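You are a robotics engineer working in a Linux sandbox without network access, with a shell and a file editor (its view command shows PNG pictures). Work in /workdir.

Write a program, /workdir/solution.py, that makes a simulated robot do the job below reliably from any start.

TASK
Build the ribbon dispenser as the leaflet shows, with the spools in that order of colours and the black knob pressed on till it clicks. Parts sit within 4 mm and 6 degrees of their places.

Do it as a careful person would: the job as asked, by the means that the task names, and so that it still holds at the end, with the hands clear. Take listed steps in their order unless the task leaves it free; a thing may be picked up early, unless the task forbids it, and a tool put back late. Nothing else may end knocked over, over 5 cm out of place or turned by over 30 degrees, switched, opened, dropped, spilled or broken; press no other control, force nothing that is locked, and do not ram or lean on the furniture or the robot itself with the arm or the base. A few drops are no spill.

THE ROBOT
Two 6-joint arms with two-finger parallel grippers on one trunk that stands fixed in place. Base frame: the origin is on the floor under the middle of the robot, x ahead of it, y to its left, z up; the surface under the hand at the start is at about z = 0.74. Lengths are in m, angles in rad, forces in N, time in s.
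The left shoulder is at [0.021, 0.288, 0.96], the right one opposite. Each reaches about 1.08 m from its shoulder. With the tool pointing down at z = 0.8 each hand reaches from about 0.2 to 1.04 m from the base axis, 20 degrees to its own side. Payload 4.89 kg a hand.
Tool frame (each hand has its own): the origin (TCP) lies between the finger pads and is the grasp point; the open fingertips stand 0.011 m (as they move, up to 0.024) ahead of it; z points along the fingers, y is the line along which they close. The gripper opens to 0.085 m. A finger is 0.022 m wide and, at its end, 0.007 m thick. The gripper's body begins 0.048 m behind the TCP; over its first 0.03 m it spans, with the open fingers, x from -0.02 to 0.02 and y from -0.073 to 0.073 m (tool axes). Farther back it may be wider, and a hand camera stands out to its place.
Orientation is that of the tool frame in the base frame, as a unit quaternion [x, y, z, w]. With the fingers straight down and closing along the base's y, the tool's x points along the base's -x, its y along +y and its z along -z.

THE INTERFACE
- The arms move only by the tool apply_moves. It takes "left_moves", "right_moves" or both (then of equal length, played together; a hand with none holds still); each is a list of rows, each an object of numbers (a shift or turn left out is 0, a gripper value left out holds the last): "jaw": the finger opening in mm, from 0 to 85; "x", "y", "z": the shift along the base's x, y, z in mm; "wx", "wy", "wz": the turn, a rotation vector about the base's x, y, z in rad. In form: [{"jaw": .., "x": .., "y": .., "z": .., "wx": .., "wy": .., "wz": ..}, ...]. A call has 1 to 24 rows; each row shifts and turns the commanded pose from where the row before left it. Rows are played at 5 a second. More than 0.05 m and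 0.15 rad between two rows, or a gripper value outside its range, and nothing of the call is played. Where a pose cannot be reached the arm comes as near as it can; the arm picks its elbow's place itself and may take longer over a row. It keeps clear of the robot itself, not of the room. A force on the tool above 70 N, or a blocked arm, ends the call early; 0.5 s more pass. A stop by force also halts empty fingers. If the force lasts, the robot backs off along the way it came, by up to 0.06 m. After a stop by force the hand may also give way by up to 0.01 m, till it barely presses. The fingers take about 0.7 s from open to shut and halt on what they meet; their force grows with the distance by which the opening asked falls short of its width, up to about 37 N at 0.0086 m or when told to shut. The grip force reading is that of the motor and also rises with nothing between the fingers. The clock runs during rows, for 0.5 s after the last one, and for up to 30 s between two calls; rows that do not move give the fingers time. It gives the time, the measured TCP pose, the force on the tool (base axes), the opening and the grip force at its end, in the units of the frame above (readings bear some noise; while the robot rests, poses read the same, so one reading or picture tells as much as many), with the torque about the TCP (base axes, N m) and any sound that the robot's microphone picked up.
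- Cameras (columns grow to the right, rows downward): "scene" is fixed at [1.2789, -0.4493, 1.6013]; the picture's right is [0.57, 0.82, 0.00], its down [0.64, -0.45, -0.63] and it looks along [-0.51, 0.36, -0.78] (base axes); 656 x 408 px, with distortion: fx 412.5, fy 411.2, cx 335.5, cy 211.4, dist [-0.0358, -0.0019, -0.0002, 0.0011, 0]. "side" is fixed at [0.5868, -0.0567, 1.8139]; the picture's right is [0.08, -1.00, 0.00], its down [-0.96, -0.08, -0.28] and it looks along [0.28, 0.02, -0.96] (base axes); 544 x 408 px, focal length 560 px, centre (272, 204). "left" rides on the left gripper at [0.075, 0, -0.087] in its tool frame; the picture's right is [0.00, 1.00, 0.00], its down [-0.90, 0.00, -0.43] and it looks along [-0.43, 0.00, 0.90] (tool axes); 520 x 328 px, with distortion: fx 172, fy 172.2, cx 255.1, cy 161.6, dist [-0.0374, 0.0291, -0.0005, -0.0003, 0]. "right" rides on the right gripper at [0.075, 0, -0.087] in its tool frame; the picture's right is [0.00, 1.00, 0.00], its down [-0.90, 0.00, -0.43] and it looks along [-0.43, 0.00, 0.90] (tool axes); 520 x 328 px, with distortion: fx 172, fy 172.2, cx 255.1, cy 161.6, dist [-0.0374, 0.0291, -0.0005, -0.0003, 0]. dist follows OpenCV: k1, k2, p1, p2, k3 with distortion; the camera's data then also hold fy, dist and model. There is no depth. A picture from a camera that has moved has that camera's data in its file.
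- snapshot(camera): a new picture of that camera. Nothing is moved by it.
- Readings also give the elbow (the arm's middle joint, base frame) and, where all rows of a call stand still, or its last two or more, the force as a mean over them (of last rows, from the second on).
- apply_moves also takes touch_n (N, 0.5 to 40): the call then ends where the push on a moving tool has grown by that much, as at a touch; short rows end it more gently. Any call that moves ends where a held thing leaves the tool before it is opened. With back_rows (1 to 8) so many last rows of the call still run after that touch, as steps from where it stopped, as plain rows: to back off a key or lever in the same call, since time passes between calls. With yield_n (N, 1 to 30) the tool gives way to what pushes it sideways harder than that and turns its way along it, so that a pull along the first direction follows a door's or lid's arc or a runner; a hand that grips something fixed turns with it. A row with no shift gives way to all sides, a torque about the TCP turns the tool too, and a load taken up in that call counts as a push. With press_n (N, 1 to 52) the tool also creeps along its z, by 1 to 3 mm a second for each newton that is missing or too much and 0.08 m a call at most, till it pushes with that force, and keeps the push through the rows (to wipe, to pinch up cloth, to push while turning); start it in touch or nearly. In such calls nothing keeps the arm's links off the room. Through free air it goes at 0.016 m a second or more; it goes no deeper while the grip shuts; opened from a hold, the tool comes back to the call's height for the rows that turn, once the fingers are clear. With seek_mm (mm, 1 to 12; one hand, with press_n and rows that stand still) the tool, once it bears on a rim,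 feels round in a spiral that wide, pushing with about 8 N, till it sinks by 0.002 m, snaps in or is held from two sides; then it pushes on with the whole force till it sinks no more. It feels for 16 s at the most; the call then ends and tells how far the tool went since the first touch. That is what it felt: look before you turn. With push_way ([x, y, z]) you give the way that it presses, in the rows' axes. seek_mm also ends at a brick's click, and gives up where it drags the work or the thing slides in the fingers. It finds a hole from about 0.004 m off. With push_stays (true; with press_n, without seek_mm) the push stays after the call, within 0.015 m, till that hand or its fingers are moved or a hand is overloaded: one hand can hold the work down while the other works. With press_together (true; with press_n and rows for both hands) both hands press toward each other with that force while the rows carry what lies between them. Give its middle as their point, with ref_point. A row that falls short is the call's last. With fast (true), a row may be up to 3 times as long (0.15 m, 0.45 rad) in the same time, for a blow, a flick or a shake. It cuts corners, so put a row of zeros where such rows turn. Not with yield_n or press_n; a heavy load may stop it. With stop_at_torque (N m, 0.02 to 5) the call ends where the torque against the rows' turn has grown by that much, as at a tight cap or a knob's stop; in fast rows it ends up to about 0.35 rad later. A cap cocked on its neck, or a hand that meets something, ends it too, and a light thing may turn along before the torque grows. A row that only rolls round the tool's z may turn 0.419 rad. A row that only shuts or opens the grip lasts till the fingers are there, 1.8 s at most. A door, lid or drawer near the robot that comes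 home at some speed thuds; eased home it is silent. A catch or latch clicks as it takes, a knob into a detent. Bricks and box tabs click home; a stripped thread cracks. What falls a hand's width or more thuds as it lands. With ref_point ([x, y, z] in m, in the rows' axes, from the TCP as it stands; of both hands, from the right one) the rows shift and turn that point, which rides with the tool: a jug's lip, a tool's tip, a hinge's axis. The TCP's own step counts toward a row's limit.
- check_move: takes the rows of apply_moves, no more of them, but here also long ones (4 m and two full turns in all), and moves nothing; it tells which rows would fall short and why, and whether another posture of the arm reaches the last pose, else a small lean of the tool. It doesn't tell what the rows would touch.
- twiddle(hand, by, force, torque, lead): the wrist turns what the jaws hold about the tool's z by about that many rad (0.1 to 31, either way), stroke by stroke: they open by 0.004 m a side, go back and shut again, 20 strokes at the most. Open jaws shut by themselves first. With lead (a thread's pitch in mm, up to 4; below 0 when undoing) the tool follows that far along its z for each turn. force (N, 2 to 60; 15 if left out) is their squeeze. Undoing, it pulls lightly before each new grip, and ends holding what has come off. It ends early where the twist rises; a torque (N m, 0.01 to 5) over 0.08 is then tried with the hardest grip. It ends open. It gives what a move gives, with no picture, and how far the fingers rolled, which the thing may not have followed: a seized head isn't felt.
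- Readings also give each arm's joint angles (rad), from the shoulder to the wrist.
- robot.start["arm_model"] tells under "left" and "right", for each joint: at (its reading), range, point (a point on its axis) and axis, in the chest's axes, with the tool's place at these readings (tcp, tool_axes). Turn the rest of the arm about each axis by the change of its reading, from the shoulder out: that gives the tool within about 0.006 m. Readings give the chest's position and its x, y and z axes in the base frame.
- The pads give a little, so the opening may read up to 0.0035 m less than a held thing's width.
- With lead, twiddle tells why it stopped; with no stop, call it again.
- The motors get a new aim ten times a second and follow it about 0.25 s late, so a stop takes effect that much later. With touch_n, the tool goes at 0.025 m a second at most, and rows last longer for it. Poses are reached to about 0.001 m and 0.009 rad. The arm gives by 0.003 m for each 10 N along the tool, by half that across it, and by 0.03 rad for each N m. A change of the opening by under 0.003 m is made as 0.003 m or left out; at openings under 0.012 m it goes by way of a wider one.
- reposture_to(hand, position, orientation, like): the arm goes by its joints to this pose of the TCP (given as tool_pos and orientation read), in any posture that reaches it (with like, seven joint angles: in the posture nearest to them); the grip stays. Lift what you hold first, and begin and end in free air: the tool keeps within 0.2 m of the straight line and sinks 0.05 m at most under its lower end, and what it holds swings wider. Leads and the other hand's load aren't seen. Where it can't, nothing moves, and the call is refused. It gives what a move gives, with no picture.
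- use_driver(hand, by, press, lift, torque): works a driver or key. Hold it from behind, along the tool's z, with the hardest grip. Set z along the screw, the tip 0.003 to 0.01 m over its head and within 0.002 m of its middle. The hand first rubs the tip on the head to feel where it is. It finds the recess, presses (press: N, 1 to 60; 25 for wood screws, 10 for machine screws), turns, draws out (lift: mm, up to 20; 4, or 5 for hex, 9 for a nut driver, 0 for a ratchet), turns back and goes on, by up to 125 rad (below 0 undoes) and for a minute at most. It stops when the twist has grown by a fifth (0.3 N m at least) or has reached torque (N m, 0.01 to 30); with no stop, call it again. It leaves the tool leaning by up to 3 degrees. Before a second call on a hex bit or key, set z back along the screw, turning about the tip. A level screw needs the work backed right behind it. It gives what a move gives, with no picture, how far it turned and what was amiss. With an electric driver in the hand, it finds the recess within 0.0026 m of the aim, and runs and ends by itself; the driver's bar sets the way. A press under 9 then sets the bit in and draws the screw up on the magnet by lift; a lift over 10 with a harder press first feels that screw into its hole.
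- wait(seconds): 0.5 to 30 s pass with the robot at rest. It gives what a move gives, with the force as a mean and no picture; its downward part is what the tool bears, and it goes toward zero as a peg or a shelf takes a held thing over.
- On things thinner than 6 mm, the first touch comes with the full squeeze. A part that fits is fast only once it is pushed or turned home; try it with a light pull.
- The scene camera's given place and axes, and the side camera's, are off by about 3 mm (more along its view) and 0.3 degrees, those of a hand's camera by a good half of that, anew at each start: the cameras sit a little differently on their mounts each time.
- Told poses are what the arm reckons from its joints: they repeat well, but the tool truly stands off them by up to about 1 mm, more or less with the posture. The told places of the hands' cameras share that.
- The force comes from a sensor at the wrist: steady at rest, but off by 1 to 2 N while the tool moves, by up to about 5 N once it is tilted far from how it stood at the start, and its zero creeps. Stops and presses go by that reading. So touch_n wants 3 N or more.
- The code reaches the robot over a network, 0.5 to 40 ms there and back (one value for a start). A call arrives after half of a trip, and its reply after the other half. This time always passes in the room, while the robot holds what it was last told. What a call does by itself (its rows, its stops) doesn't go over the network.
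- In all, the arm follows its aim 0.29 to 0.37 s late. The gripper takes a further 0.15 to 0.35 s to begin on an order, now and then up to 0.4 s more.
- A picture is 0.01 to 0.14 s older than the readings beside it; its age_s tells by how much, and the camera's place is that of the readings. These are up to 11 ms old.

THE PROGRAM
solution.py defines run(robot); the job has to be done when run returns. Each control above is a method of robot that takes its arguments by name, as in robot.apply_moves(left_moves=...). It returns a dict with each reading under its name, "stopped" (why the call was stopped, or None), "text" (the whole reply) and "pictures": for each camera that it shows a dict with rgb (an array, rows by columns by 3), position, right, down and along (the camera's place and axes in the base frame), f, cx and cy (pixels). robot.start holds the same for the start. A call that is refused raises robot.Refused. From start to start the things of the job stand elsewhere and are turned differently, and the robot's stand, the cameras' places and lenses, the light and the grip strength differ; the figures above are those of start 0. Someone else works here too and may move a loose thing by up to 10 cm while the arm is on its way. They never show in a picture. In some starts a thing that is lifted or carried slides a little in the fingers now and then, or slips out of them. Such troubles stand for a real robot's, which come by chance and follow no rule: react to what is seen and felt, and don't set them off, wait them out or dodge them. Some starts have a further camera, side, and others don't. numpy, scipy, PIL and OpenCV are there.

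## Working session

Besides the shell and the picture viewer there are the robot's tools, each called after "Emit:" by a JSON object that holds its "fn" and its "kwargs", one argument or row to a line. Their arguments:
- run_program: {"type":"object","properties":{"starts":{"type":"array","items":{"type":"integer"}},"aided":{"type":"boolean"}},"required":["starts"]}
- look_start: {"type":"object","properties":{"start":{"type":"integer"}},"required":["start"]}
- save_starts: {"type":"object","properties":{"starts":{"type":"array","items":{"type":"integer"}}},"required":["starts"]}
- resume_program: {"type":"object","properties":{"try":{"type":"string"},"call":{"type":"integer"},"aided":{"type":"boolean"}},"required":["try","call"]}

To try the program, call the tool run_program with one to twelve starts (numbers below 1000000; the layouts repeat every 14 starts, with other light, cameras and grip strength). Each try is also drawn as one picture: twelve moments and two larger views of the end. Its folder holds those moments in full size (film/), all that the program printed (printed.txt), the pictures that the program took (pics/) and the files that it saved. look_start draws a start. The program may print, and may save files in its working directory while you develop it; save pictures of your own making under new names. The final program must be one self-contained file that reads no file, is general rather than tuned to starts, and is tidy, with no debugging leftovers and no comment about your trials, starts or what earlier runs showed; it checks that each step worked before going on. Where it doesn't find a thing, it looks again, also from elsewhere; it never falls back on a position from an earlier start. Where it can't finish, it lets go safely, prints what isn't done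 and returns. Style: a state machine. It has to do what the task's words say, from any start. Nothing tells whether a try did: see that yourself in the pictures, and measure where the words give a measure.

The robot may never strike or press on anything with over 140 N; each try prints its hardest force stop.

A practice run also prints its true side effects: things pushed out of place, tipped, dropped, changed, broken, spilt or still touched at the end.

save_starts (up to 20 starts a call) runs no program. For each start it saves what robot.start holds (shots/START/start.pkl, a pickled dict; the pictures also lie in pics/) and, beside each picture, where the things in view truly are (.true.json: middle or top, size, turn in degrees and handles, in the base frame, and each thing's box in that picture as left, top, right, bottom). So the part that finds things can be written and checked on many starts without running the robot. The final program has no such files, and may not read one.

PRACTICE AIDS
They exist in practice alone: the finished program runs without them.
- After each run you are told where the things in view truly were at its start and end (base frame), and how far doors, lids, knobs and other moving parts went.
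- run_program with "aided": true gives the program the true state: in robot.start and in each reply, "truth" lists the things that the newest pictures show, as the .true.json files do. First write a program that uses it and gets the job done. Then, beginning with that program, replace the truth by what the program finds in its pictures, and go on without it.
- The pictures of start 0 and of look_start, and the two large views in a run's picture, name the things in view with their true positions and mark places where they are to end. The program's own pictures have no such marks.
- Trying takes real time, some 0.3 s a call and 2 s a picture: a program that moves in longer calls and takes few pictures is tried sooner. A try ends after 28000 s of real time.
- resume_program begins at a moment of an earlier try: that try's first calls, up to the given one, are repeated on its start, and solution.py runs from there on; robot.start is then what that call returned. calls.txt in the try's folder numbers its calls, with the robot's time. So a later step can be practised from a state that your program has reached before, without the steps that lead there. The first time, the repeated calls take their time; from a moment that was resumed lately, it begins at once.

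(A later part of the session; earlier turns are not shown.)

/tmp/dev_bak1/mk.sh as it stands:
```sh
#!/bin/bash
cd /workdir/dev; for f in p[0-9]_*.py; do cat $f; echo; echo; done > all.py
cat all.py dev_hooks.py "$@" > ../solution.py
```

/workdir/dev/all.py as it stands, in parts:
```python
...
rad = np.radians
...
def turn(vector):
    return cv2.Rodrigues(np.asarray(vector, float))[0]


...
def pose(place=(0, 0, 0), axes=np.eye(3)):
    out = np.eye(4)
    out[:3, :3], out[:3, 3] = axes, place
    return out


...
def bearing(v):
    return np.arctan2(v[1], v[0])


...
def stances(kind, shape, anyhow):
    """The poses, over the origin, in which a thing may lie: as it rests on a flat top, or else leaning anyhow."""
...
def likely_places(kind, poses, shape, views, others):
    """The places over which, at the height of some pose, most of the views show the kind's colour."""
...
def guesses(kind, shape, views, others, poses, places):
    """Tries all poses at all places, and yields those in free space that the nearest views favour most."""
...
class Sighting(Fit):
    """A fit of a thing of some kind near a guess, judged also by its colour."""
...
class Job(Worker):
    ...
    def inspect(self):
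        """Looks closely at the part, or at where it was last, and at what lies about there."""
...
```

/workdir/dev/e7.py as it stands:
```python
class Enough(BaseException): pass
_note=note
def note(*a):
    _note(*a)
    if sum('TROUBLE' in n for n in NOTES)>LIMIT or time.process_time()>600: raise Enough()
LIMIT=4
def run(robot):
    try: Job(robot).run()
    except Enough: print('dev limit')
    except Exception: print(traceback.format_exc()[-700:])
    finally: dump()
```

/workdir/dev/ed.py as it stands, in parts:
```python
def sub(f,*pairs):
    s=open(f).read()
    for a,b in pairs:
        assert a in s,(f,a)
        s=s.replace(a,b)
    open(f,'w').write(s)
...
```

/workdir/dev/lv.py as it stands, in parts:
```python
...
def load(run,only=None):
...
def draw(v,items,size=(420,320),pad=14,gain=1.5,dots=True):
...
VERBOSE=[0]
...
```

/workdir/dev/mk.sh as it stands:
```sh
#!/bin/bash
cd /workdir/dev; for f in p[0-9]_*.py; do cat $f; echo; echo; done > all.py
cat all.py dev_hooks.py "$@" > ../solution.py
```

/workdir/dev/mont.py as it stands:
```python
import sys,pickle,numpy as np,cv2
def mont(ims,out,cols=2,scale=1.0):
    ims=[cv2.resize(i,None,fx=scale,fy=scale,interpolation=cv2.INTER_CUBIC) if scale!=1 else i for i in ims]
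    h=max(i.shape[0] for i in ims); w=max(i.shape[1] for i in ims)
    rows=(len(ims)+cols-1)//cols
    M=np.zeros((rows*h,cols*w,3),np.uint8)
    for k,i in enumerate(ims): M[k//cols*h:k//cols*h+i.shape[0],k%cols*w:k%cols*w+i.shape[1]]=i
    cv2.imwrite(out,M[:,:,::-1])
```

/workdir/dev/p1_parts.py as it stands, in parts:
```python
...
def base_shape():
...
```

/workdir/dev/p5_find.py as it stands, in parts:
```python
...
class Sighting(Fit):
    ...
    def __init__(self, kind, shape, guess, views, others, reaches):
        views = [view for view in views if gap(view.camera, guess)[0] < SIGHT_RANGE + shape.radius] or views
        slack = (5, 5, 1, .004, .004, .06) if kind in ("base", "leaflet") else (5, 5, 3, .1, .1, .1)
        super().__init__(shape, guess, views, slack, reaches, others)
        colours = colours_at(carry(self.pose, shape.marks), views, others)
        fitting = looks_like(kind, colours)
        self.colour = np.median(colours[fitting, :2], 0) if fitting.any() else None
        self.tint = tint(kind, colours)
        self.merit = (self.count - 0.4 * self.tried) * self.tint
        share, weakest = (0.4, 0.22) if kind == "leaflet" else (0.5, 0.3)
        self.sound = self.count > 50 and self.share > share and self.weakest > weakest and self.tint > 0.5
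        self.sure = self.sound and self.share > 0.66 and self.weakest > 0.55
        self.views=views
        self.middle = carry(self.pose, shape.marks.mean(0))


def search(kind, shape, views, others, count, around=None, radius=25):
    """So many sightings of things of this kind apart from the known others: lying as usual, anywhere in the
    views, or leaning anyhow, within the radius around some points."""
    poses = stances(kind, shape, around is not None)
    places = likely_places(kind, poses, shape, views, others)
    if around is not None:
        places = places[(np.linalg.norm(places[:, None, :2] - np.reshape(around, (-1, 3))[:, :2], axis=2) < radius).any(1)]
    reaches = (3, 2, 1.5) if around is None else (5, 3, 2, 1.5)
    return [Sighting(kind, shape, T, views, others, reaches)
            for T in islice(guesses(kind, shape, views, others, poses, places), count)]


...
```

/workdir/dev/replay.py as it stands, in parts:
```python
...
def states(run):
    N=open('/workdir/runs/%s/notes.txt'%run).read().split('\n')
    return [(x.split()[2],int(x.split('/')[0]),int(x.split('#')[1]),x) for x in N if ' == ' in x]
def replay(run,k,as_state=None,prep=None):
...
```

```bash
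cd /workdir/dev && cat p3_vision.py p4_hand.py; cat replay.py bench.py t6.py lv.py
```

```text
# ---------------------------------------------------------------- pictures and edge fitting

class View:
    """A picture with its camera. A hand camera's place is corrected by the mount found for it."""

    def __init__(self, picture, mount=None, blockers=()):
        self.rgb = np.ascontiguousarray(picture["rgb"])
        self.told = pose(np.asarray(picture["position"]) * 1e3, Rotation.from_matrix(
            np.stack([picture["right"], picture["down"], picture["along"]], 1)).as_matrix())
        self.focal = np.array([picture["f"], picture.get("fy", picture["f"])])
        self.centre = np.array([picture["cx"], picture["cy"]])
        self.dist = np.array(picture.get("dist", np.zeros(5)), float)
        self.mount = np.eye(4) if mount is None else mount
        self.blockers = list(blockers)
        self.tone = cv2.GaussianBlur(self.rgb.astype(np.float32), (0, 0), 0.6)

    @property
    def camera(self):
        return self.told @ self.mount

    def pixels(self, points):
        """Where points of the base frame show; far outside the picture if they are behind the camera."""
        local = carry(inv(self.camera), points)
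        depth = np.maximum(local[..., 2], 1e-3)
        x, y = np.clip(local[..., 0] / depth, -4, 4), np.clip(local[..., 1] / depth, -4, 4)
        k1, k2, p1, p2, k3 = self.dist
        r2 = np.minimum(x * x + y * y, 4.0)
        bend = 1 + r2 * (k1 + r2 * (k2 + r2 * k3))
        flat = np.stack([x * bend + 2 * p1 * x * y + p2 * (r2 + 2 * x * x),
                         y * bend + 2 * p2 * x * y + p1 * (r2 + 2 * y * y)], -1)
        return np.where(local[..., 2:] > 5, flat * self.focal + self.centre, -1e4)

    def inside(self, pixels, margin=3):
        return ((pixels > margin) & (pixels < np.array(self.rgb.shape[1::-1]) - 1 - margin)).all(-1)

    def sample(self, image, pixels):
        pixels = pixels.astype(np.float32)
        return cv2.remap(image, pixels[..., 0], pixels[..., 1], cv2.INTER_LINEAR, borderMode=cv2.BORDER_REPLICATE)

    def shows(self, points, grow=4):
        """Which of the points are in the picture and not behind a gripper."""
        return self.inside(self.pixels(points)) & ~self.hidden(points, grow=grow)

    def at(self, image, points):
        return self.sample(image, self.pixels(points)[None])[0]

    def under(self, image, points):
        """The pixels nearest to where the points show."""
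        column, row = np.clip(self.pixels(points), 0, np.array(self.rgb.shape[1::-1]) - 1).round().astype(int).T
        return image[row, column]

    @cached_property
    def colour(self):
        """Per pixel the logarithms of red / green, blue / green and brightness, relative to the table top."""
        grid = np.array(list(product(range(660, 960, 10), range(-500, 500, 10), (TABLE,))))
        grid = grid[self.shows(grid)]
        seen = 4 + (self.at(self.tone, grid) if len(grid) > 40 else self.tone[::8, ::8].reshape(-1, 3))
        seen = seen[seen.mean(1) >= np.median(seen.mean(1))]
        vivid = seen.max(1) / seen.min(1)
        log = np.log((self.tone + 4) / np.median(seen[vivid <= np.median(vivid)], 0)).astype(np.float32)
        return np.dstack([log[..., 0] - log[..., 1], log[..., 2] - log[..., 1], log.mean(2)])

    @cached_property
    def clear(self):
        """1 for the pixels that no gripper covers."""
        rows, columns = np.mgrid[0:self.rgb.shape[0]:4, 0:self.rgb.shape[1]:4]
        lens = np.array([[self.focal[0], 0, self.centre[0]], [0, self.focal[1], self.centre[1]], [0, 0, 1]])
        flat = cv2.undistortPoints(np.dstack([columns, rows]).reshape(-1, 1, 2) + 1.5, lens, self.dist)[:, 0]
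        covered = self.hidden(carry(self.camera, 600 * np.c_[flat, np.ones(len(flat))]), grow=3).reshape(rows.shape)
        clear = cv2.resize((~covered).astype(np.float32), self.rgb.shape[1::-1], interpolation=cv2.INTER_NEAREST)
        return np.pad(clear[2:-2, 2:-2], 2)

    @cached_property
    def edges(self):
        """For eight directions, how much each pixel speaks for or against an edge that runs that way."""
        smooth = cv2.GaussianBlur(self.colour, (0, 0), 0.7) * np.float32([1.2, 1.2, 1])
        dx, dy = (cv2.Sobel(smooth, cv2.CV_32F, k, 1 - k) / 8 for k in (1, 0))
        xx, yy, xy = (dx * dx).sum(2), (dy * dy).sum(2), (dx * dy).sum(2)
        power, across = np.hypot(xx - yy, 2 * xy), np.arctan2(2 * xy, xx - yy) / 2
        strength = power / (power + 0.03 ** 2)
        maps = np.array([cv2.GaussianBlur(cv2.dilate(strength * np.sin(across - np.float32(k * np.pi / 8)) ** 8,
                                                     np.ones((3, 3))), (0, 0), 0.7) for k in range(8)])
        return (maps - cv2.blur(maps.mean(0), (15, 15)) - 0.15) * self.clear

    def hidden(self, points, others=(), grow=1.5):
        eye = self.camera[:3, 3]
        out = np.zeros(len(points), bool)
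        for shape, T in list(self.blockers) + list(others):
            back = inv(T)
            out |= shape.hides(carry(back, eye), carry(back, points), grow)
        return out

    def visible_edges(self, shape, T, others=()):
        """The shape's edge points (and their directions) that nothing hides, in its own frame."""
        eye = carry(inv(T), self.camera[:3, 3])
        points, ways = shape.outline(eye)
        keep = self.inside(self.pixels(carry(T, points))) & ~shape.hides(eye, points, -0.4)
        points, ways = points[keep], ways[keep]
        keep = ~self.hidden(carry(T, points)) & ~self.hidden(carry(T, points), others, 0.3)
        return points[keep], ways[keep]

    def match(self, points, ways, reach):
        """For each edge point: the image normal, the way to the best edge along it, and that edge's strength."""
        at = self.pixels(points)
        along = self.pixels(points + 0.5 * ways) - at
        along /= np.maximum(np.linalg.norm(along, axis=1, keepdims=True), 1e-6)
        normal = along[:, ::-1] * [1, -1]
        steps = np.arange(-reach - 1.5, reach + 1.51, 0.5)
        line = at[:, None] + steps[:, None] * normal[:, None]
        profile = sum(self.sample(self.tone, line + k * along[:, None]) for k in (-1, 0, 1)) / 3
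        slope = profile[:, 3:] - profile[:, :-3]
        grey = slope.mean(2, keepdims=True)
        strength = np.sqrt((grey[..., 0] ** 2 + 1.5 * ((slope - grey) ** 2).sum(2)))
        offsets = (steps[3:] + steps[:-3])[1:-1] / 2
        before, here, after = strength[:, :-2], strength[:, 1:-1], strength[:, 2:]
        contrast = here / ((profile[:, 3:] + profile[:, :-3]).mean(2)[:, 1:-1] / 2 + 25)
        merit = np.where((here >= before) & (here > after),
                         np.minimum(contrast, 0.25) * np.exp(-0.5 * (offsets / reach) ** 2), 0)
        row, best = np.arange(len(at)), merit.argmax(1)
        b, h, a = before[row, best], here[row, best], after[row, best]
        fine = 0.25 * (b - a) / np.minimum(b - 2 * h + a, -1e-6)
        return normal, offsets[best] + fine.clip(-0.3, 0.3), (merit[row, best] > 0) * contrast[row, best]


class Fit:
    """A shape's pose fitted to the edges in some views; with free_mount also the mount of their camera.

    slack is how far (mm, rad; along `axes` and about them at `pivot`) the pose may lie from the guess. share is
    the part of the edges that match, and weakest the same for those that fix the least supported direction."""

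    def __init__(self, shape, guess, views, slack, reaches=(5, 3, 2, 1.5), others=(), axes=np.eye(3),
                 pivot=None, free_mount=False):
        self.pose = guess.copy()
        pivot = guess[:3, 3] if pivot is None else pivot
        hinge = carry(inv(guess), pivot)
        spin = np.kron(np.eye(2), axes)
        prior = np.zeros((12, 12))
        prior[:6, :6] = spin @ np.diag(1 / np.square(slack)) @ spin.T
        prior[6:, 6:] = np.diag(1 / np.square([2, 2, 2, .004, .004, .004]))
        size = 12 if free_mount else 6
        for reach in reaches:
            edges = [view.visible_edges(shape, self.pose, others) for view in views]
            for _ in range(3):
                about, mount = carry(self.pose, hinge), views[0].mount
                rows, misses, weights = self._terms(views, edges, reach, about)
                off = np.r_[about - pivot, turn_of(self.pose @ inv(guess)),
                            mount[:3, 3], turn_of(mount)]
                normal = ((rows.T * weights) @ rows + prior)[:size, :size]
                step = np.linalg.solve(normal, ((rows.T * weights) @ misses - prior @ off)[:size])
                self.pose = pose(about + step[:3], turn(step[3:6])) @ shifted(self.pose, -about)
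                if free_mount:
                    mount[:] = mount @ pose(step[6:9], turn(step[9:]))
        rows, misses, _ = self._terms(views, edges, 2, pivot)
        good, pulls = (np.abs(misses) < 0.8) & (self.strength > 0.045), rows[:, :3]
        self.count, self.tried = int(good.sum()), len(good)
        self.share = self.count / max(self.tried, 1)
        self.last_share = good[-len(edges[-1][0]):].mean() if len(edges[-1][0]) > 40 else self.share
        self.weakest = eigvalsh(pulls[good].T @ pulls[good] + self.share * np.eye(3), pulls.T @ pulls + np.eye(3))[0]

    def _terms(self, views, edges, reach, about):
        rows, misses, strengths = [np.zeros((0, 12))], [np.zeros(0)], [np.zeros(0)]
        for view, (points, ways) in zip(views, edges):
            if len(points):
                points, ways = carry(self.pose, points), ways @ self.pose[:3, :3].T
                normal, miss, strength = view.match(points, ways, reach)
                at = view.pixels(points)
                pull = np.stack([((view.pixels(points + 0.1 * e) - at) * normal).sum(1) * 10 for e in (X, Y, Z)], 1)
                local, lens = pull @ view.camera[:3, :3], carry(inv(view.camera), points)
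                rows.append(np.hstack([pull, np.cross(points - about, pull),
                                       -local, -np.cross(lens, local)]))
                misses.append(miss)
                strengths.append(strength)
        misses, self.strength = np.concatenate(misses), np.concatenate(strengths)
        trust = np.clip((self.strength - 0.025) / 0.12, 0, 1)
        return np.vstack(rows), misses, trust / (1 + (misses / (0.3 * reach)) ** 2)
# ---------------------------------------------------------------- the arms

class Trouble(Exception):
    """A step did not come off; the state machine looks again and retries."""


class Hand:
    """One arm: its readings, its kinematics and its moves."""

    def __init__(self, rig, name):
        self.rig, self.name = rig, name
        start = rig.reading
        model, real = start["arm_model"][name], [0, 1, 3, 4, 5, 6]
        chest = pose(np.array(start["chest position"]) * 1e3, np.array(start["chest axes"]).T)
        self.rest = np.array(model["at"])[real]
        self.limits = np.array(model["range"])[real]
        self.pivots = carry(chest, np.array(model["point"])[real] * 1e3)
        self.axes = np.array([unit(chest[:3, :3] @ a) for a in np.array(model["axis"])[real]])
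        tool_axes = Rotation.from_matrix(np.array(model["tool_axes"]).T).as_matrix()
        self.rest_tool = chest @ pose(np.array(model["tcp"]) * 1e3, tool_axes)
        self.side = np.sign(self.pivots[0, 1])
        self.mount = np.eye(4)
        self.aim = self.tool
        self.pressed = False      # after a press the aim lies somewhat off the tool, till it moves freely again
        self.held = self.grip = self.other = None
        self.slipped = False
        self.wall = -np.inf       # the y that no part of the arm may pass

    @property
    def tool(self):
        reading = self.rig.reading
        return pose(np.array(reading[self.name + "_tool_pos"]) * 1e3,
                    Rotation.from_quat(reading[self.name + "_orientation"]).as_matrix())

    @property
    def width(self):
        return self.rig.reading[self.name + "_grip_width"] * 1e3

    @property
    def force(self):
        return np.array(self.rig.reading[self.name + "_contact_force"])

    def outward(self, point):
        """The level direction from the shoulder to the point."""
        return heading(bearing(point - self.pivots[0]))

    def forward(self, joints):
        """The tool's pose, and each joint's point and axis, at these angles."""
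        T, points, axes = np.eye(4), [], []
        for point, axis, angle in zip(self.pivots, self.axes, joints - self.rest):
            points.append(carry(T, point))
            axes.append(T[:3, :3] @ axis)
            R = turn(axis * angle)
            T = T @ pose(point - R @ point, R)
        return T @ self.rest_tool, np.array(points), np.array(axes)

    def solve(self, goal):
        """Joint angles for the pose in the arm's usual posture, and whether they reach it."""
        joints = self.rest.copy()
        for _ in range(40):
            T, points, axes = self.forward(joints)
            miss = np.r_[(goal[:3, 3] - T[:3, 3]) / 300, turn_of(goal @ inv(T))]
            if np.abs(miss).max() < 1e-4:
                break
            roll = miss[3:] @ axes[5]
            if abs(roll) > 0.5:
                joints[5] += roll
                continue
            J = np.hstack([np.cross(axes, T[:3, 3] - points) / 300, axes]).T
            step = J.T @ np.linalg.solve(J @ J.T + 1e-4 * np.eye(6), miss)
            joints += step * min(1, 0.4 / np.abs(step).max())
            joints[2], joints[4] = max(joints[2], 0.05), np.clip(joints[4], 0.05, 3.0)
        joints[5] = wrap(joints[5])
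        return joints, np.abs(miss).max() < 1e-3

    def reaches(self, *goals):
        for goal in goals:
            joints, solved = self.solve(goal)
            inside = (joints > self.limits[:, 0] + 0.15).all() and (joints < self.limits[:, 1] - 0.15).all()
            clear = min(self.forward(joints)[1][2:, 1].min() - 55, carry(goal, gripper_cloud(85))[:, 1].min()) > self.wall
            if not (solved and inside and clear and joints[2] > 0.3 and 0.25 < joints[4] < 2.8):
                return False
        return True

    def play(self, rows, **options):
        """Plays rows, and tells why they were stopped, if they were."""
        self.rig.call("apply_moves", **{self.name + "_moves": rows}, **options)
        stopped = self.rig.reading["stopped"]
        if "out of reach" in self.rig.reading["text"]:
            stopped = "out of reach"
        if self.held and (self.width < 5 or "left the tool" in (stopped or "")):
            stopped, self.slipped = "the %s has slipped out" % self.held.name, True
        if stopped or "press_n" in options:
            self.aim, self.pressed = self.tool, not stopped
            return stopped
        for row in rows:
            shift, spin = ([row.get(k, 0.0) for k in keys] for keys in ("xyz", ("wx", "wy", "wz")))
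            self.aim = pose(self.aim[:3, 3] + shift, turn(spin) @ self.aim[:3, :3])
        return None

    def rows_to(self, goal, step):
        """A straight line for the tool; its turn follows the joints, so that the wrist stays in its range."""
        first, last = self.solve(self.aim)[0], self.solve(goal)[0]
        by_joints = gap(self.aim, goal)[1] > 0.5 or abs(last[5] - first[5]) > 1
        spin = turn_of(goal @ inv(self.aim))
        count = max(1, int(np.ceil(max(gap(self.aim, goal)[0] / step, np.linalg.norm(spin) / 0.14))))
        while True:
            shares = np.arange(1, count) / count
            between = [self.forward(first + s * (last - first))[0][:3, :3] if by_joints
                       else turn(s * spin) @ self.aim[:3, :3] for s in shares]
            chain = [self.aim[:3, :3]] + between + [goal[:3, :3]]
            spins = [turn_of(b @ a.T) for a, b in zip(chain, chain[1:])]
            if max(map(np.linalg.norm, spins)) < 0.145:
                break
            count += 1
            if count > 90:
                raise Trouble("no way for the %s hand to turn" % self.name)
        shift = (goal[:3, 3] - self.aim[:3, 3]) / count
        return [dict(zip(("x", "y", "z", "wx", "wy", "wz"), map(float, np.r_[shift, w]))) for w in spins]

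    def go(self, *goals, step=40, jaw=None, touch=None):
        """Moves through the poses. With touch (N) it tells whether something stopped it; else a stop is trouble."""
        rows, start = [], self.aim
        try:
            for goal in goals:
                rows += self.rows_to(goal, step)
                self.aim = goal
        finally:
            self.aim = start
        if jaw is not None:
            rows[0]["jaw"] = float(jaw)
        for first in range(0, len(rows), 24):
            stopped = self.play(rows[first:first + 24], **({"touch_n": touch} if touch else {}))
            if stopped and touch and "as much as was asked" in stopped:
                return True
            if stopped:
                raise Trouble("%s hand: %s" % (self.name, stopped))
        if self.pressed and np.linalg.norm(self.force) < 3:
            self.aim, self.pressed = self.tool, False
        return False

    def settle(self, goal, point=(0, 0, 0), axes=(1, 1, 1), within=0.3):
        """Trims a move in free air until, along these axes, this point of the tool is where the goal has it."""
        for _ in range(6):
            miss = (carry(goal, point) - carry(self.tool, point)) * axes
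            note("   settle", miss)
            if np.linalg.norm(miss) < within:
                break
            self.go(shifted(self.aim, 0.6 * miss))

    def jaw(self, width):
        self.play([{"jaw": float(width)}])
"""replays SURVEY / INSPECT states of logged runs with the current code"""
from bench import *
import time
TN.update({0:'dispenser',1:'leaflet'})
def states(run):
    N=open('/workdir/runs/%s/notes.txt'%run).read().split('\n')
    return [(x.split()[2],int(x.split('/')[0]),int(x.split('#')[1]),x) for x in N if ' == ' in x]
def replay(run,k,as_state=None,prep=None):
    st=states(run); L=pickle.load(open('/workdir/runs/%s/log.pkl'%run,'rb')); times=np.array([l['read']['t'] for l in L])
    vs=np.flatnonzero((times>st[k][1]+.5)&(times<st[k+1][1]+.6)).tolist(); V=load(run,vs); V=[V[i] for i in vs]
    job=job_at(run,st[k][0],call=st[k][2],nth=-1); state=as_state or st[k][0]
    job.calibrated=any(s[0]=='READ_LEAFLET' for s in st[:k]); job.visits[job.part,State[state]]=1
    job.look_from=lambda hand,tools:[v for v in V if v.log['cam']==hand.name or state!='SURVEY']
    if prep: prep(job)
    t0=time.process_time(); before=[t.pose for t in job.scene.things]
    try: nxt=getattr(job,state.lower())().name
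    except Trouble as e: nxt='TROUBLE %s'%e
    out=[]
    for ix,t in enumerate(job.scene.things):
        tr=[np.array(x['centre'])*1e3 for v in V for x in v.log['truth'] or [] if TN[ix] in x['name']]
        if t.pose is None:
            if ix<2 or job.scene.spools[0].colour is not None: out.append(t.name+' LOST')
        elif tr and ix!=1 and not t.fitted and t.pose is not before[ix]:
            e=np.linalg.norm(np.array(tr)-carry(t.pose,(0,0,{'cheek':17.2,'base':-4.5}.get(t.kind,0))),axis=1).min()
            if e>(9 if ix==0 else 5): out.append('%s err %.0f'%(t.name,e))
    return job,'%s %s -> %s %s %.0fs'%(run[4:],st[k][3].split('== ')[1],nxt,out,time.process_time()-t0)
if __name__=='__main__':
    runs=sorted(d.split('/')[-1] for p in sys.argv[1].split(',') for d in glob.glob('/workdir/runs/'+p))[int(sys.argv[2])::2]
    for run in runs:
        st=states(run); first=[k for k,s in enumerate(st) if s[0]=='SURVEY'][0]; second=[k for k,s in enumerate(st) if s[0]=='SURVEY' and 'cheek' in s[3]][0]
        for k in(first,second): print(replay(run,k)[1],flush=True)
"""cases of dropped things: (run, part index, checkpoint call, view indices, true centre)"""
from lv import *
import re,glob
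NAMES={'left cheek':2,'right cheek':3,'spindle':9,'knob':10,'guide bar':11,**{'spool %d'%(k+1):4+k for k in range(5)}}
TN={2:'cheek',3:'cheek',4:'purple',5:'teal',6:'yellow',7:'pink',8:'red',9:'spindle',10:'knob',11:'guide'}
def cases(pattern='014_*'):
    out=[]
    for d in sorted(glob.glob('/workdir/runs/'+pattern)):
        run=d.split('/')[-1]; N=open(d+'/notes.txt').read().split('\n'); L=pickle.load(open(d+'/log.pkl','rb'))
        times=np.array([l['read']['t'] for l in L])
        for i,n in enumerate(N):
            m=re.search(r'TROUBLE .*: the (.*) has slipped out',n)
            if not m: continue
            ix=NAMES[m.group(1)]; st=[(x.split()[2],int(x.split('/')[0]),int(x.split('#')[1]),x) for x in N[i:] if ' == ' in x]
            for state in('SURVEY','INSPECT'):
                k=[k for k,s in enumerate(st[:-1]) if s[0]==state and m.group(1) in s[3]]
                if not k or k[0]>5: continue
                k=k[0]; vs=np.flatnonzero((times>st[k][1]+.5)&(times<st[k+1][1]+.6)).tolist()
                tr=[np.array(t['centre'])*1e3 for v in vs for t in L[v]['truth'] or [] if TN[ix] in t['name']]
                out.append(dict(run=run,ix=ix,state=state,call=st[k][2],views=vs,truth=np.unique(np.round(tr),axis=0) if tr else None,fell=st[1][2] if st[1][0]=='SURVEY' else st[0][2]))
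    return out
def setup(c):
    job=job_at(c['run'],c['state'],call=c['call']); V=load(c['run'],c['views']); part=job.scene.things[c['ix']]
    first=job_at(c['run'],'SURVEY',call=c['fell']).scene.things[c['ix']]
    part.pose=None; part.fitted=False; part.last_pose=first.last_pose
    return job,part,[V[k] for k in c['views']]
def err(c,part,T):
    mid=carry(T,(0,0,17.2) if part.kind=='cheek' else (0,0,0))
    return np.linalg.norm(c['truth']-mid,axis=1).min() if c['truth'] is not None else -1
if __name__=='__main__':
    import time
    C=cases(sys.argv[1]); a,b=int(sys.argv[2]),int(sys.argv[3])
    for k,c in list(enumerate(C))[a::b]:
        job,part,V=setup(c)
        if len(sys.argv)>4 and part.kind not in sys.argv[4]: continue
        t0=time.process_time(); job.scene.examine(part,V,part.last_pose[:3,3]) if c['state']=='INSPECT' else job.scene.find([part],V)
        if part.pose is None: r='LOST'
        else:
            s=Sighting(part.kind,part.shape,part.pose,V,job.scene.others(part),(1.5,)); r='err %.0f s%.2f w%.2f t%.1f n%d'%(err(c,part,part.pose),s.share,s.weakest,s.tint,s.count)
        print(k,c['run'][9:],part.name,c['state'][:3],len(V),r,'%.0fs'%(time.process_time()-t0),flush=True)
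from lv import *
import time,sys
kind=sys.argv[1]; N=int(sys.argv[2]); rng=np.random.default_rng(int(sys.argv[3]) if len(sys.argv)>3 else 0)
ix=dict(cheek=3,spool=6,spindle=9,knob=10,bar=11)[kind]
runs=['013_start16','013_start14','013_start17','013_start19','013_start26','013_start25']
res=Counter()
for n in range(N):
    run=runs[n%len(runs)]
    job=job_at(run,'TAKE',ix); s=job.scene; p=job.plan; k=s.things[ix]; k.misses=[]; k.times_laid=0
    ups=dict(cheek=[X,-X,Y,-Y],spool=[Z,X],knob=[Z,-Z,X],spindle=[turn(Y*rad(88))@Z],bar=[X])[kind]
    u=n//len(runs)%len(ups); up=ups[u]
    while True:
        T=pose((rng.uniform(670,960),rng.uniform(-420,300),0),turn(Z*rng.uniform(0,6.28))@frame_zy(up,Y if abs(up[1])<.9 else Z).T)
        if kind=='spindle' and k.shape.lowest(T)<-14: T=T@pose(axes=turn(Y*rad(0)))
        T=shifted(T,(TABLE-k.shape.lowest(T))*Z)
        pts=carry(T,np.vstack([c for _,c in k.shape.solids]+[k.shape.marks]))
        if distance_to(s.others(k),pts)>3: break
    k.pose=T; seq=[]; t0=time.process_time(); d0=distance_to(s.others(k),pts)
    try:
        for step in range(6):
            k.pose=k.squared(k.pose); c=p.choose(k,k.pose,p.routes(k))
            if not c: raise Trouble()
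            route,hand,g,tool=c
            seq.append(route[:3]+hand.name[0])
            if route!='lay down': break
            k.times_laid+=1
            job.rig.reading[hand.name+'_grip_width']=g.width/1e3; hand.held=k; hand.grip=inv(tool); rest=p.rest_for(hand); hand.held=None
            k.pose=rest
        else: seq.append('LOOP')
    except Trouble as e: seq.append('NOWAY')
    res[u,seq[-1] if seq[-1] in('LOOP','NOWAY') else len(seq)]+=1
    if seq[-1] in('LOOP','NOWAY') or len(seq)>3: print(run[4:],u,T[:3,3],'base',s.base.pose[:2,3],'gap %.0f'%d0,seq,'%.1fs'%(time.process_time()-t0))
print(kind,sorted(res.items(),key=str))
"""load a run's log as views of the current code"""
import pickle,sys
sys.path.insert(0,"/workdir/dev")
exec(open('/workdir/dev/all.py').read())
from mont import mont
np.set_printoptions(precision=1,suppress=True,linewidth=200)
def load(run,only=None):
    L=pickle.load(open('/workdir/runs/%s/log.pkl'%run,'rb')); V=[]
    for k,l in enumerate(L):
        if only is not None and k not in only: V.append(None); continue
        if 'rgb' not in l['pic']: l['pic']['rgb']=np.memmap('/workdir/runs/%s/rgb.bin'%run,np.uint8,'r').reshape(-1,328,520,3)[k]
        r=l['read']; bl=[]
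        for h in('left','right'):
            T=pose(np.array(r[h+'_tool_pos'])*1e3,Rotation.from_quat(r[h+'_orientation']).as_matrix())
            bl.append((gripper_shape(round(r[h+'_grip_width']*1e3),h!=l['cam']),T))
            if h==l['cam']: tool=T
        v=View(l['pic'],l.get('mount'),bl); v.tool=tool; v.log=l; V.append(v)
    return V
def draw(v,items,size=(420,320),pad=14,gain=1.5,dots=True):
    pts=[v.pixels(carry(T,v.visible_edges(s,T)[0])) for s,T in items]; a=np.vstack(pts)
    if not len(a): return cv2.resize(v.rgb,size)
    x0,y0=np.maximum(a.min(0)-pad,0).astype(int); x1,y1=(a.max(0)+pad).astype(int)
    im=(255*np.clip(v.rgb[y0:y1,x0:x1]/255.,0,1)**(1/gain)).astype(np.uint8)
    zoom=min(size[0]/im.shape[1],size[1]/im.shape[0])
    im=cv2.resize(im,None,fx=zoom,fy=zoom,interpolation=cv2.INTER_CUBIC)
    if dots:
      for p in a: cv2.circle(im,tuple(np.round(((p-[x0,y0]+.5)*zoom-.5)*16).astype(int)),12,(0,255,255),-1,cv2.LINE_AA,4)
    return im
SH=dict(knob=knob_shape(),bar=bar_shape(),spindle=spindle_shape(),cheek=cheek_shape(),spool=spool_shape(),base=base_shape())
def fits(v):
    return [(s,T) for n,T,cam in v.log.get('fits',[]) for k,s in SH.items() if k in n]
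def truth_of(V):
    tr={}
    for v in filter(None,V):
        for t in v.log.get('truth') or []: tr.setdefault(t['name']+(str(round(t['centre'][1]*50)) if 'cheek' in t['name'] else ''),t)
    return tr
def true_pose(t):
    c=np.array(t['centre'])*1e3; n=t['name']; R=turn(Z*rad(t.get('yaw',0)))
    if n=='dispenser base': return 'base',pose((c[0],c[1],760),R)
    if 'satin' in n: return 'spool',pose(c)
    if 'cheek' in n: return 'cheek',pose(c-17*Z,R)
    if n=='spindle': return 'spindle',pose(c,frame_zy(-R[:,1],Z))
    if 'guide' in n: return 'bar',pose(c,frame_zy(R[:,1],Z))
    if 'knob' in n: return 'knob',pose(c)
    return n,pose(c,R)
VERBOSE=[0]
def note(*a):
    if VERBOSE[0]: print(*[('s%.2f w%.2f t%.1f n%d %s'%(x.share,x.weakest,getattr(x,'tint',-1),x.count,x.pose[:3,3]) if isinstance(x,Fit) else '' if isinstance(x,(View,np.ndarray)) else x) for x in a])
class Fake:
    class Refused(Exception): pass
def job_at(run,state=None,part=None,nth=0,call=None):
    """a job with the state of a checkpoint (kinematics of start 0's pickle)"""
    import glob
    n=int(run.split('start')[1])%14; r=Fake(); r.start=pickle.load(open('/workdir/shots/%d/start.pkl'%n,'rb')); job=Job(r); s=job.scene
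    c=[c for c in pickle.load(open('/workdir/runs/%s/ckpt.pkl'%run,'rb')) if state in(None,c['state']) and part in(None,c['part']) and call in(None,c['call'])][nth]
    s.free=None if c['free'] is None else c['free'].astype(np.float32); s.clicked=c['clicked']; job.part=s.things[c['part']]
    for t,d in zip(s.things,c['things']): t.__dict__.update(d)
    for h,d in zip(job.hands,c['hands']): h.__dict__.update(d); h.held=None if d['held'] is None else s.things[d['held']]
    return job
```

```bash
cd /workdir/dev && cat > t8.py <<'E'
from replay import *
VERBOSE[0]=1
run=sys.argv[1]; st=states(run)
k=[k for k,s in enumerate(st) if s[0]=='SURVEY' and (sys.argv[2] in s[3])][0]
import builtins
_s=search
def search_(kind,*a,**k):
    r=_s(kind,*a,**k)
    if kind==sys.argv[3]:
        print('search',kind,len(r))
        for s in r[:12]: print('   s%.2f w%.2f t%.2f n%d/%d'%(s.share,s.weakest,s.tint,s.count,s.tried),s.pose[:3,3],s.pose[:3,2]*10,s.sound)
    return r
import lv; lv.search=search_
job,r=replay(run,k); print(r)
L=pickle.load(open('/workdir/runs/%s/log.pkl'%run,'rb'))
print([(t['name'],t['centre'],t.get('yaw')) for l in L[:12] for t in l['truth'] or [] if sys.argv[4] in t['name']][:2])
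E
./py t8.py 013_start16 cheek bar guide 2>&1 | tail -40; ./py t8.py 014_start104 base base dispenser 2>&1 | tail -30
```

```text
confirm base s0.74 w0.59 t1.0 n2408 [803.  -47.8 760.8]  
colours  
  found spool 1 s0.76 w0.66 t0.9 n797 [775.4 290.6 757.5] 
  found spool 2 s0.58 w0.41 t0.9 n916 [787.9  98.6 756. ] 
  found spool 3 s0.84 w0.82 t0.9 n933 [789.4 363.8 757.8] 
  found spool 4 s0.63 w0.59 t0.9 n1191 [870.5 103.4 753.9] 
  found spool 5 s0.62 w0.37 t1.0 n574 [920.9 256.8 759. ] 
  found left cheek s0.70 w0.59 t1.0 n685 [ 857.2 -232.2  760.7] 
  found right cheek s0.68 w0.56 t1.0 n599 [ 857.3 -292.3  760.6] 
  found spindle s0.72 w0.44 t1.0 n493 [ 777.  -312.5  762. ] 
search bar 10
   s0.50 w0.44 t1.00 n314/634 [ 722.8 -312.   762. ] [-0.2 10.   0. ] False
   s0.34 w0.11 t0.11 n201/595 [ 696.8 -355.2  746.3] [  0. -10.   0.] False
   s0.47 w0.22 t1.00 n304/653 [748.6 -67.  758.7] [  0.6 -10.   -0.4] False
   s0.29 w0.14 t0.82 n200/696 [745.3 224.1 754.2] [-1.3  9.9 -0.1] False
   s0.30 w0.18 t1.00 n109/361 [ 770.3 -307.9  758.4] [-0.  10.   0.1] False
   s0.29 w0.10 t0.61 n193/666 [741.3 258.  748. ] [ 1.2 -9.9 -0. ] False
   s0.65 w0.11 t1.00 n162/249 [ 580.9 -296.7  752.8] [-0. 10.  0.] False
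   s0.67 w0.15 t1.00 n164/245 [ 580.5 -270.8  751.6] [-0.1 10.  -0.5] False
   s0.54 w0.22 t1.00 n293/547 [747.2 -36.5 757.4] [  0.4 -10.    0.6] False
   s0.32 w0.24 t0.89 n239/739 [750.9 198.  752.5] [ 1.6 -9.9 -0.3] False
search bar 20
   s0.46 w0.32 t1.00 n288/629 [ 722.9 -312.8  762.2] [-0.2 10.   0.2] False
   s0.36 w0.22 t0.97 n220/607 [ 716.2 -305.1  789.9] [-0.8 -9.2  3.9] False
   s0.49 w0.42 t0.96 n246/506 [ 719.2 -323.7  780.3] [-0.9  9.3  3.6] False
   s0.67 w0.27 t0.92 n503/753 [751.  199.6 746.9] [ 1.7 -9.8  0.4] False
   s0.36 w0.28 t0.70 n237/656 [744.6 -63.9 761.8] [-1.4  9.8  1.1] False
   s0.66 w0.38 t1.00 n218/331 [ 777.4 -323.   759.9] [ 0.1 10.  -0.5] True
   s0.55 w0.25 t1.00 n263/477 [ 773.  -322.8  771.9] [-1.7  9.   3.9] False
   s0.56 w0.24 t1.00 n325/579 [ 769.8 -299.7  779.4] [-1.2 -9.4  3.1] False
   s0.32 w0.16 t0.59 n214/672 [740.9 225.3 760. ] [ 1.8 -9.8  0.3] False
   s0.19 w0.10 t0.40 n119/624 [ 699.7 -306.3  753.5] [-0.9  9.9  0.6] False
   s0.40 w0.15 t0.89 n227/572 [ 714.7 -326.6  804.6] [-0.3 -9.6  2.6] False
   s0.38 w0.10 t0.93 n227/603 [ 720.3 -328.6  774.7] [-0.8 -9.2  3.8] False
  found knob s0.77 w0.71 t1.0 n271 [ 661.6 -294.3  751.5] 
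start16 SURVEY left cheek #43 -> NEXT ['guide bar LOST'] 43s
[('brass guide bar', [0.722, -0.312, 0.76], -180.0), ('brass guide bar', [0.722, -0.312, 0.76], -180.0)]
search base 6
   s0.45 w0.31 t1.00 n1527/3427 [880.4 -33.4 760.8] [-0.2 -0.3 10. ] False
   s0.48 w0.41 t1.00 n1660/3488 [880.4 -33.6 762.2] [-0.1 -0.4 10. ] False
   s0.33 w0.19 t0.80 n979/2973 [835.8  -6.8 763.2] [ 0.1 -0.  10. ] False
   s0.52 w0.20 t0.81 n1815/3514 [924.2 -54.1 762. ] [ 0.  0. 10.] False
   s0.22 w0.09 t0.86 n674/3076 [837.2  -8.6 755.8] [-0. -0. 10.] False
   s0.35 w0.12 t0.83 n1247/3540 [920.4 -58.1 764. ] [-0.1 -0.2 10. ] False
search base 8
   s0.46 w0.37 t1.00 n2714/5853 [881.  -32.1 761.3] [-0.3  0.2 10. ] False
   s0.35 w0.27 t1.00 n2094/5983 [881.4 -31.5 760. ] [-0.2 -0.  10. ] False
   s0.41 w0.16 t0.83 n2380/5806 [921.3 -52.9 762. ] [-0.   0.2 10. ] False
   s0.47 w0.22 t0.77 n2611/5571 [836.3  -3.4 763.1] [-0.  0. 10.] False
   s0.33 w0.16 t0.83 n1959/5886 [923.2 -55.1 760.6] [-0.1 -0.2 10. ] False
   s0.22 w0.08 t0.81 n1224/5649 [836.6 -11.3 758.4] [-0.1 -0.1 10. ] False
   s0.24 w0.22 t0.75 n1406/5961 [896.4  -0.1 760.9] [-0.1  0.  10. ] False
   s0.23 w0.17 t0.81 n1332/5898 [864.9   2.3 759.2] [ 0.1  0.  10. ] False
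start104 SURVEY base #1 -> TROUBLE the base is not to be seen ['base LOST', 'leaflet LOST'] 9s
[('dispenser base', [0.887, -0.028, 0.755], -30.0), ('dispenser base', [0.887, -0.028, 0.755], -30.0)]
```

```bash
cd /workdir/dev && cat > t9.py <<'E'
from replay import *
run='014_start104'; st=states(run); k=1
L=pickle.load(open('/workdir/runs/%s/log.pkl'%run,'rb')); times=np.array([l['read']['t'] for l in L])
vs=np.flatnonzero((times>st[k][1]+.5)&(times<st[k+1][1]+.6)).tolist(); V=load(run,vs); V=[V[i] for i in vs]
R=[v for v in V if v.log['cam']=='right']; print(len(V),len(R))
sh=base_shape(); poses=stances('base',sh,False); places=likely_places('base',poses,sh,R,[])
T=pose((887,-28,760),turn(Z*rad(-30)))
d=np.linalg.norm(places[:,:2]-T[:2,3],axis=1); print(len(places),d.min(),places[d<12][:,:2].tolist())
for g in islice(guesses('base',sh,R,[],poses,places),4): print(g[:3,3],np.degrees(bearing(g[:3,0])))
s=Sighting('base',sh,T,R,[],(3,2,1.5)); print(s.share,s.weakest,s.pose[:3,3],np.degrees(bearing(s.pose[:3,0])))
ims=[draw(v,[(sh,s.pose)]) for v in s.views]
cv2.imwrite('/workdir/v/a.png',mont(ims,2)[...,::-1]) if 0 else None
import inspect,mont as m; print(inspect.getsource(m))
E
./py t9.py
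```

```text
7 4
1575 1.0 [[878.0, -32.0], [878.0, -28.0], [878.0, -24.0], [882.0, -36.0], [882.0, -32.0], [882.0, -28.0], [882.0, -24.0], [886.0, -36.0], [886.0, -32.0], [886.0, -28.0], [886.0, -24.0], [890.0, -36.0], [890.0, -32.0], [890.0, -28.0], [890.0, -24.0], [890.0, -20.0], [894.0, -36.0], [894.0, -32.0], [894.0, -28.0], [894.0, -24.0], [894.0, -20.0], [898.0, -32.0], [898.0, -28.0], [898.0, -24.0]]
[877.8 -32.3 760. ] -30.00000000000003
[878.2 -31.7 760. ] 150.0
[837.8  -8.3 760. ] -27.000000000000014
[921.8 -52.3 760. ] -32.99999999999999
0.835109532267614 0.7509756059038776 [882.6 -29.4 761.6] -30.245467691192925
import sys,pickle,numpy as np,cv2
def mont(ims,out,cols=2,scale=1.0):
    ims=[cv2.resize(i,None,fx=scale,fy=scale,interpolation=cv2.INTER_CUBIC) if scale!=1 else i for i in ims]
    h=max(i.shape[0] for i in ims); w=max(i.shape[1] for i in ims)
    rows=(len(ims)+cols-1)//cols
    M=np.zeros((rows*h,cols*w,3),np.uint8)
    for k,i in enumerate(ims): M[k//cols*h:k//cols*h+i.shape[0],k%cols*w:k%cols*w+i.shape[1]]=i
    cv2.imwrite(out,M[:,:,::-1])
```

```bash
cd /workdir/dev && cat ed.py && python3 - <<'E'
import sys; sys.path.insert(0,'/workdir/dev')
from ed import *
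sub('p5_find.py',("    reaches = (3, 2, 1.5) if around is None else (5, 3, 2, 1.5)\n","    reaches = (3, 2, 1.5) if around is None and kind != \"base\" else (5, 3, 2, 1.5)\n"),
 ("""        share, weakest = (0.4, 0.22) if kind == "leaflet" else (0.5, 0.3)""","""        share, weakest = {"leaflet": (0.4, 0.22), "bar": (0.42, 0.3)}.get(kind, (0.5, 0.3))"""))
E
./mk.sh e7.py; ./py t8.py 014_start104 base base dispenser 2>&1 | tail -12; for r in 16 18 22; do ./py t8.py 013_start$r cheek bar guide 2>&1 | grep -A3 -e "search bar 10" -e SURVEY; done
```

```text
def sub(f,*pairs):
    s=open(f).read()
    for a,b in pairs:
        assert a in s,(f,a)
        s=s.replace(a,b)
    open(f,'w').write(s)
def cut(f,a,b,new):
    s=open(f).read(); i=s.index(a); j=s.index(b,i) if b else len(s); open(f,'w').write(s[:i]+new+s[j:])
search base 6
   s0.83 w0.75 t1.00 n2815/3374 [882.6 -29.5 761.7] [ 0.1  0.  10. ] True
   s0.50 w0.44 t1.00 n1744/3500 [880.6 -33.1 760.7] [-0.2 -0.5 10. ] False
   s0.50 w0.21 t0.75 n1481/2969 [836.8  -2.7 761.9] [ 0.  0. 10.] False
   s0.51 w0.23 t0.77 n1790/3519 [925.1 -54.6 762. ] [ 0.  0. 10.] False
   s0.21 w0.08 t0.80 n626/3035 [835.9  -7.3 761.1] [-0.2 -0.3 10. ] False
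   s0.34 w0.15 t0.81 n1213/3572 [922.5 -58.2 761.6] [-0.2 -0.4 10. ] False
  found base s0.83 w0.75 t1.0 n2815 [882.6 -29.5 761.7] 
  found leaflet s0.73 w0.61 t1.0 n677 [1035.6   28.9  742.9] 
start104 SURVEY base #1 -> NEXT [] 10s
[('dispenser base', [0.887, -0.028, 0.755], -30.0), ('dispenser base', [0.887, -0.028, 0.755], -30.0)]
search bar 10
   s0.50 w0.44 t1.00 n314/634 [ 722.8 -312.   762. ] [-0.2 10.   0. ] True
   s0.34 w0.11 t0.11 n201/595 [ 696.8 -355.2  746.3] [  0. -10.   0.] False
   s0.47 w0.22 t1.00 n304/653 [748.6 -67.  758.7] [  0.6 -10.   -0.4] False
--
start16 SURVEY left cheek #43 -> NEXT [] 45s
[('brass guide bar', [0.722, -0.312, 0.76], -180.0), ('brass guide bar', [0.722, -0.312, 0.76], -180.0)]
search bar 10
   s0.43 w0.39 t1.00 n275/633 [ 698.4 -291.6  757.1] [1.5 9.9 0.4] True
   s0.35 w0.25 t1.00 n116/330 [ 749.4 -295.3  749.6] [1.3 9.9 0.6] False
   s0.60 w0.14 t1.00 n416/691 [815.5 -17.7 758.3] [-0.2 10.   0. ] False
--
start18 SURVEY left cheek #53 -> NEXT [] 30s
[('brass guide bar', [0.697, -0.292, 0.76], 170.0), ('brass guide bar', [0.697, -0.292, 0.76], 170.0)]
search bar 10
   s0.43 w0.40 t1.00 n272/634 [ 714.5 -255.3  759.5] [ 0.1 10.   0.4] True
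   s0.25 w0.11 t0.70 n168/666 [719.5 263.1 747.6] [ -0.4 -10.   -0.1] False
   s0.29 w0.15 t0.46 n149/510 [717.9 338.3 745.4] [ -0.1 -10.   -0.1] False
--
start22 SURVEY left cheek #54 -> NEXT [] 35s
[('brass guide bar', [0.714, -0.256, 0.76], 179.0), ('brass guide bar', [0.714, -0.256, 0.76], 179.0)]
```

```bash
cd /workdir/dev && for s in 100 102 103 107 110 109; do echo "-- $s"; grep -e TROUBLE -e DROP ../runs/014_start$s/notes.txt | cut -c1-130 | head -8; done; ./py bench.py '014_*' 0 1 cheek 2>&1 | tail -20
```

```text
-- 100
144/66 DROP left cheek 12 [799.6  23.1 789.6]
144/66 TROUBLE right hand: the left cheek has slipped out
207/145 TROUBLE no way to take the left cheek
272/177 TROUBLE the left cheek is not where it was
359/242 TROUBLE the left cheek is not where it was
447/294 TROUBLE the left cheek is not where it was
540/349 TROUBLE the left cheek is not where it was
592/401 TROUBLE the left cheek is not where it was
-- 102
35/16 TROUBLE the base is not where it was
238/88 DROP right cheek 7 [766.8 -99.7 816.7]
238/88 TROUBLE right hand: the right cheek has slipped out
303/144 TROUBLE no way to take the right cheek
356/159 TROUBLE no way to take the right cheek
409/176 TROUBLE no way to take the right cheek
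452/181 TROUBLE no way to take the right cheek
493/186 TROUBLE no way to take the right cheek
-- 103
18/9 TROUBLE the base is not to be seen
247/79 DROP right cheek 8 [765.1 -67.8 816.9]
247/79 TROUBLE right hand: the right cheek has slipped out
314/152 TROUBLE no way to take the right cheek
409/211 TROUBLE no way to take the right cheek
476/215 TROUBLE no way to take the right cheek
517/220 TROUBLE no way to take the right cheek
556/224 TROUBLE no way to take the right cheek
-- 107
164/71 DROP left cheek 10 [765.4   1.5 844.3]
164/71 TROUBLE right hand: the left cheek has slipped out
210/98 TROUBLE no way to take the left cheek
247/105 TROUBLE no way to take the left cheek
281/114 TROUBLE no way to take the left cheek
319/121 TROUBLE no way to take the left cheek
351/129 TROUBLE no way to take the left cheek
389/137 TROUBLE no way to take the left cheek
-- 110
331/92 DROP spool 2 15 [772.5 150.7 850.4]
331/92 TROUBLE left hand: the spool 2 has slipped out
626/140 DROP spool 5 3 [837.5 238.1 861.9]
626/140 TROUBLE left hand: the spool 5 has slipped out
772/169 DROP spindle 6 [ 781.8 -178.1  815. ]
772/169 TROUBLE right hand: the spindle has slipped out
819/181 TROUBLE no way to take the spindle
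863/189 TROUBLE no way to take the spindle
-- 109
165/70 DROP left cheek 3 [ 869.2 -156.8  845.4]
165/70 TROUBLE right hand: the left cheek has slipped out
314/103 TROUBLE the spool 1 is not where it was
663/148 TROUBLE right hand: stopped in row 14 (left hand): the held thing left the tool; the commanded pose is now the measured on
668/148 TROUBLE left hand: the spool 5 has slipped out
732/158 DROP spool 5 6 [781.5 -32.1 876.6]
732/158 TROUBLE left hand: the spool 5 has slipped out
780/167 TROUBLE the spool 1 is not where it was
0 100 left cheek SUR 7 LOST 28s
1 100 left cheek INS 3 err 1 s0.84 w0.76 t1.0 n418 52s
8 102 right cheek SUR 7 err 3 s0.64 w0.55 t1.0 n493 29s
9 102 right cheek INS 3 err 2 s0.90 w0.84 t1.0 n534 6s
10 103 right cheek SUR 7 err 94 s0.62 w0.34 t0.9 n221 20s
11 103 right cheek INS 3 err 0 s0.81 w0.74 t1.0 n397 71s
12 104 left cheek SUR 7 err 128 s0.66 w0.43 t1.0 n303 21s
13 104 left cheek INS 3 err 2 s0.85 w0.77 t1.0 n461 69s
30 107 left cheek SUR 7 err 2 s0.85 w0.80 t1.0 n533 17s
31 107 left cheek INS 3 err 1 s0.88 w0.83 t1.0 n435 8s
40 109 left cheek SUR 7 err 1 s0.68 w0.40 t1.0 n546 14s
41 109 left cheek INS 3 err 1 s0.82 w0.73 t1.0 n495 4s
51 111 left cheek SUR 7 err 2 s0.84 w0.75 t1.0 n545 12s
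52 111 left cheek INS 3 err 2 s0.84 w0.80 t1.0 n516 4s
```

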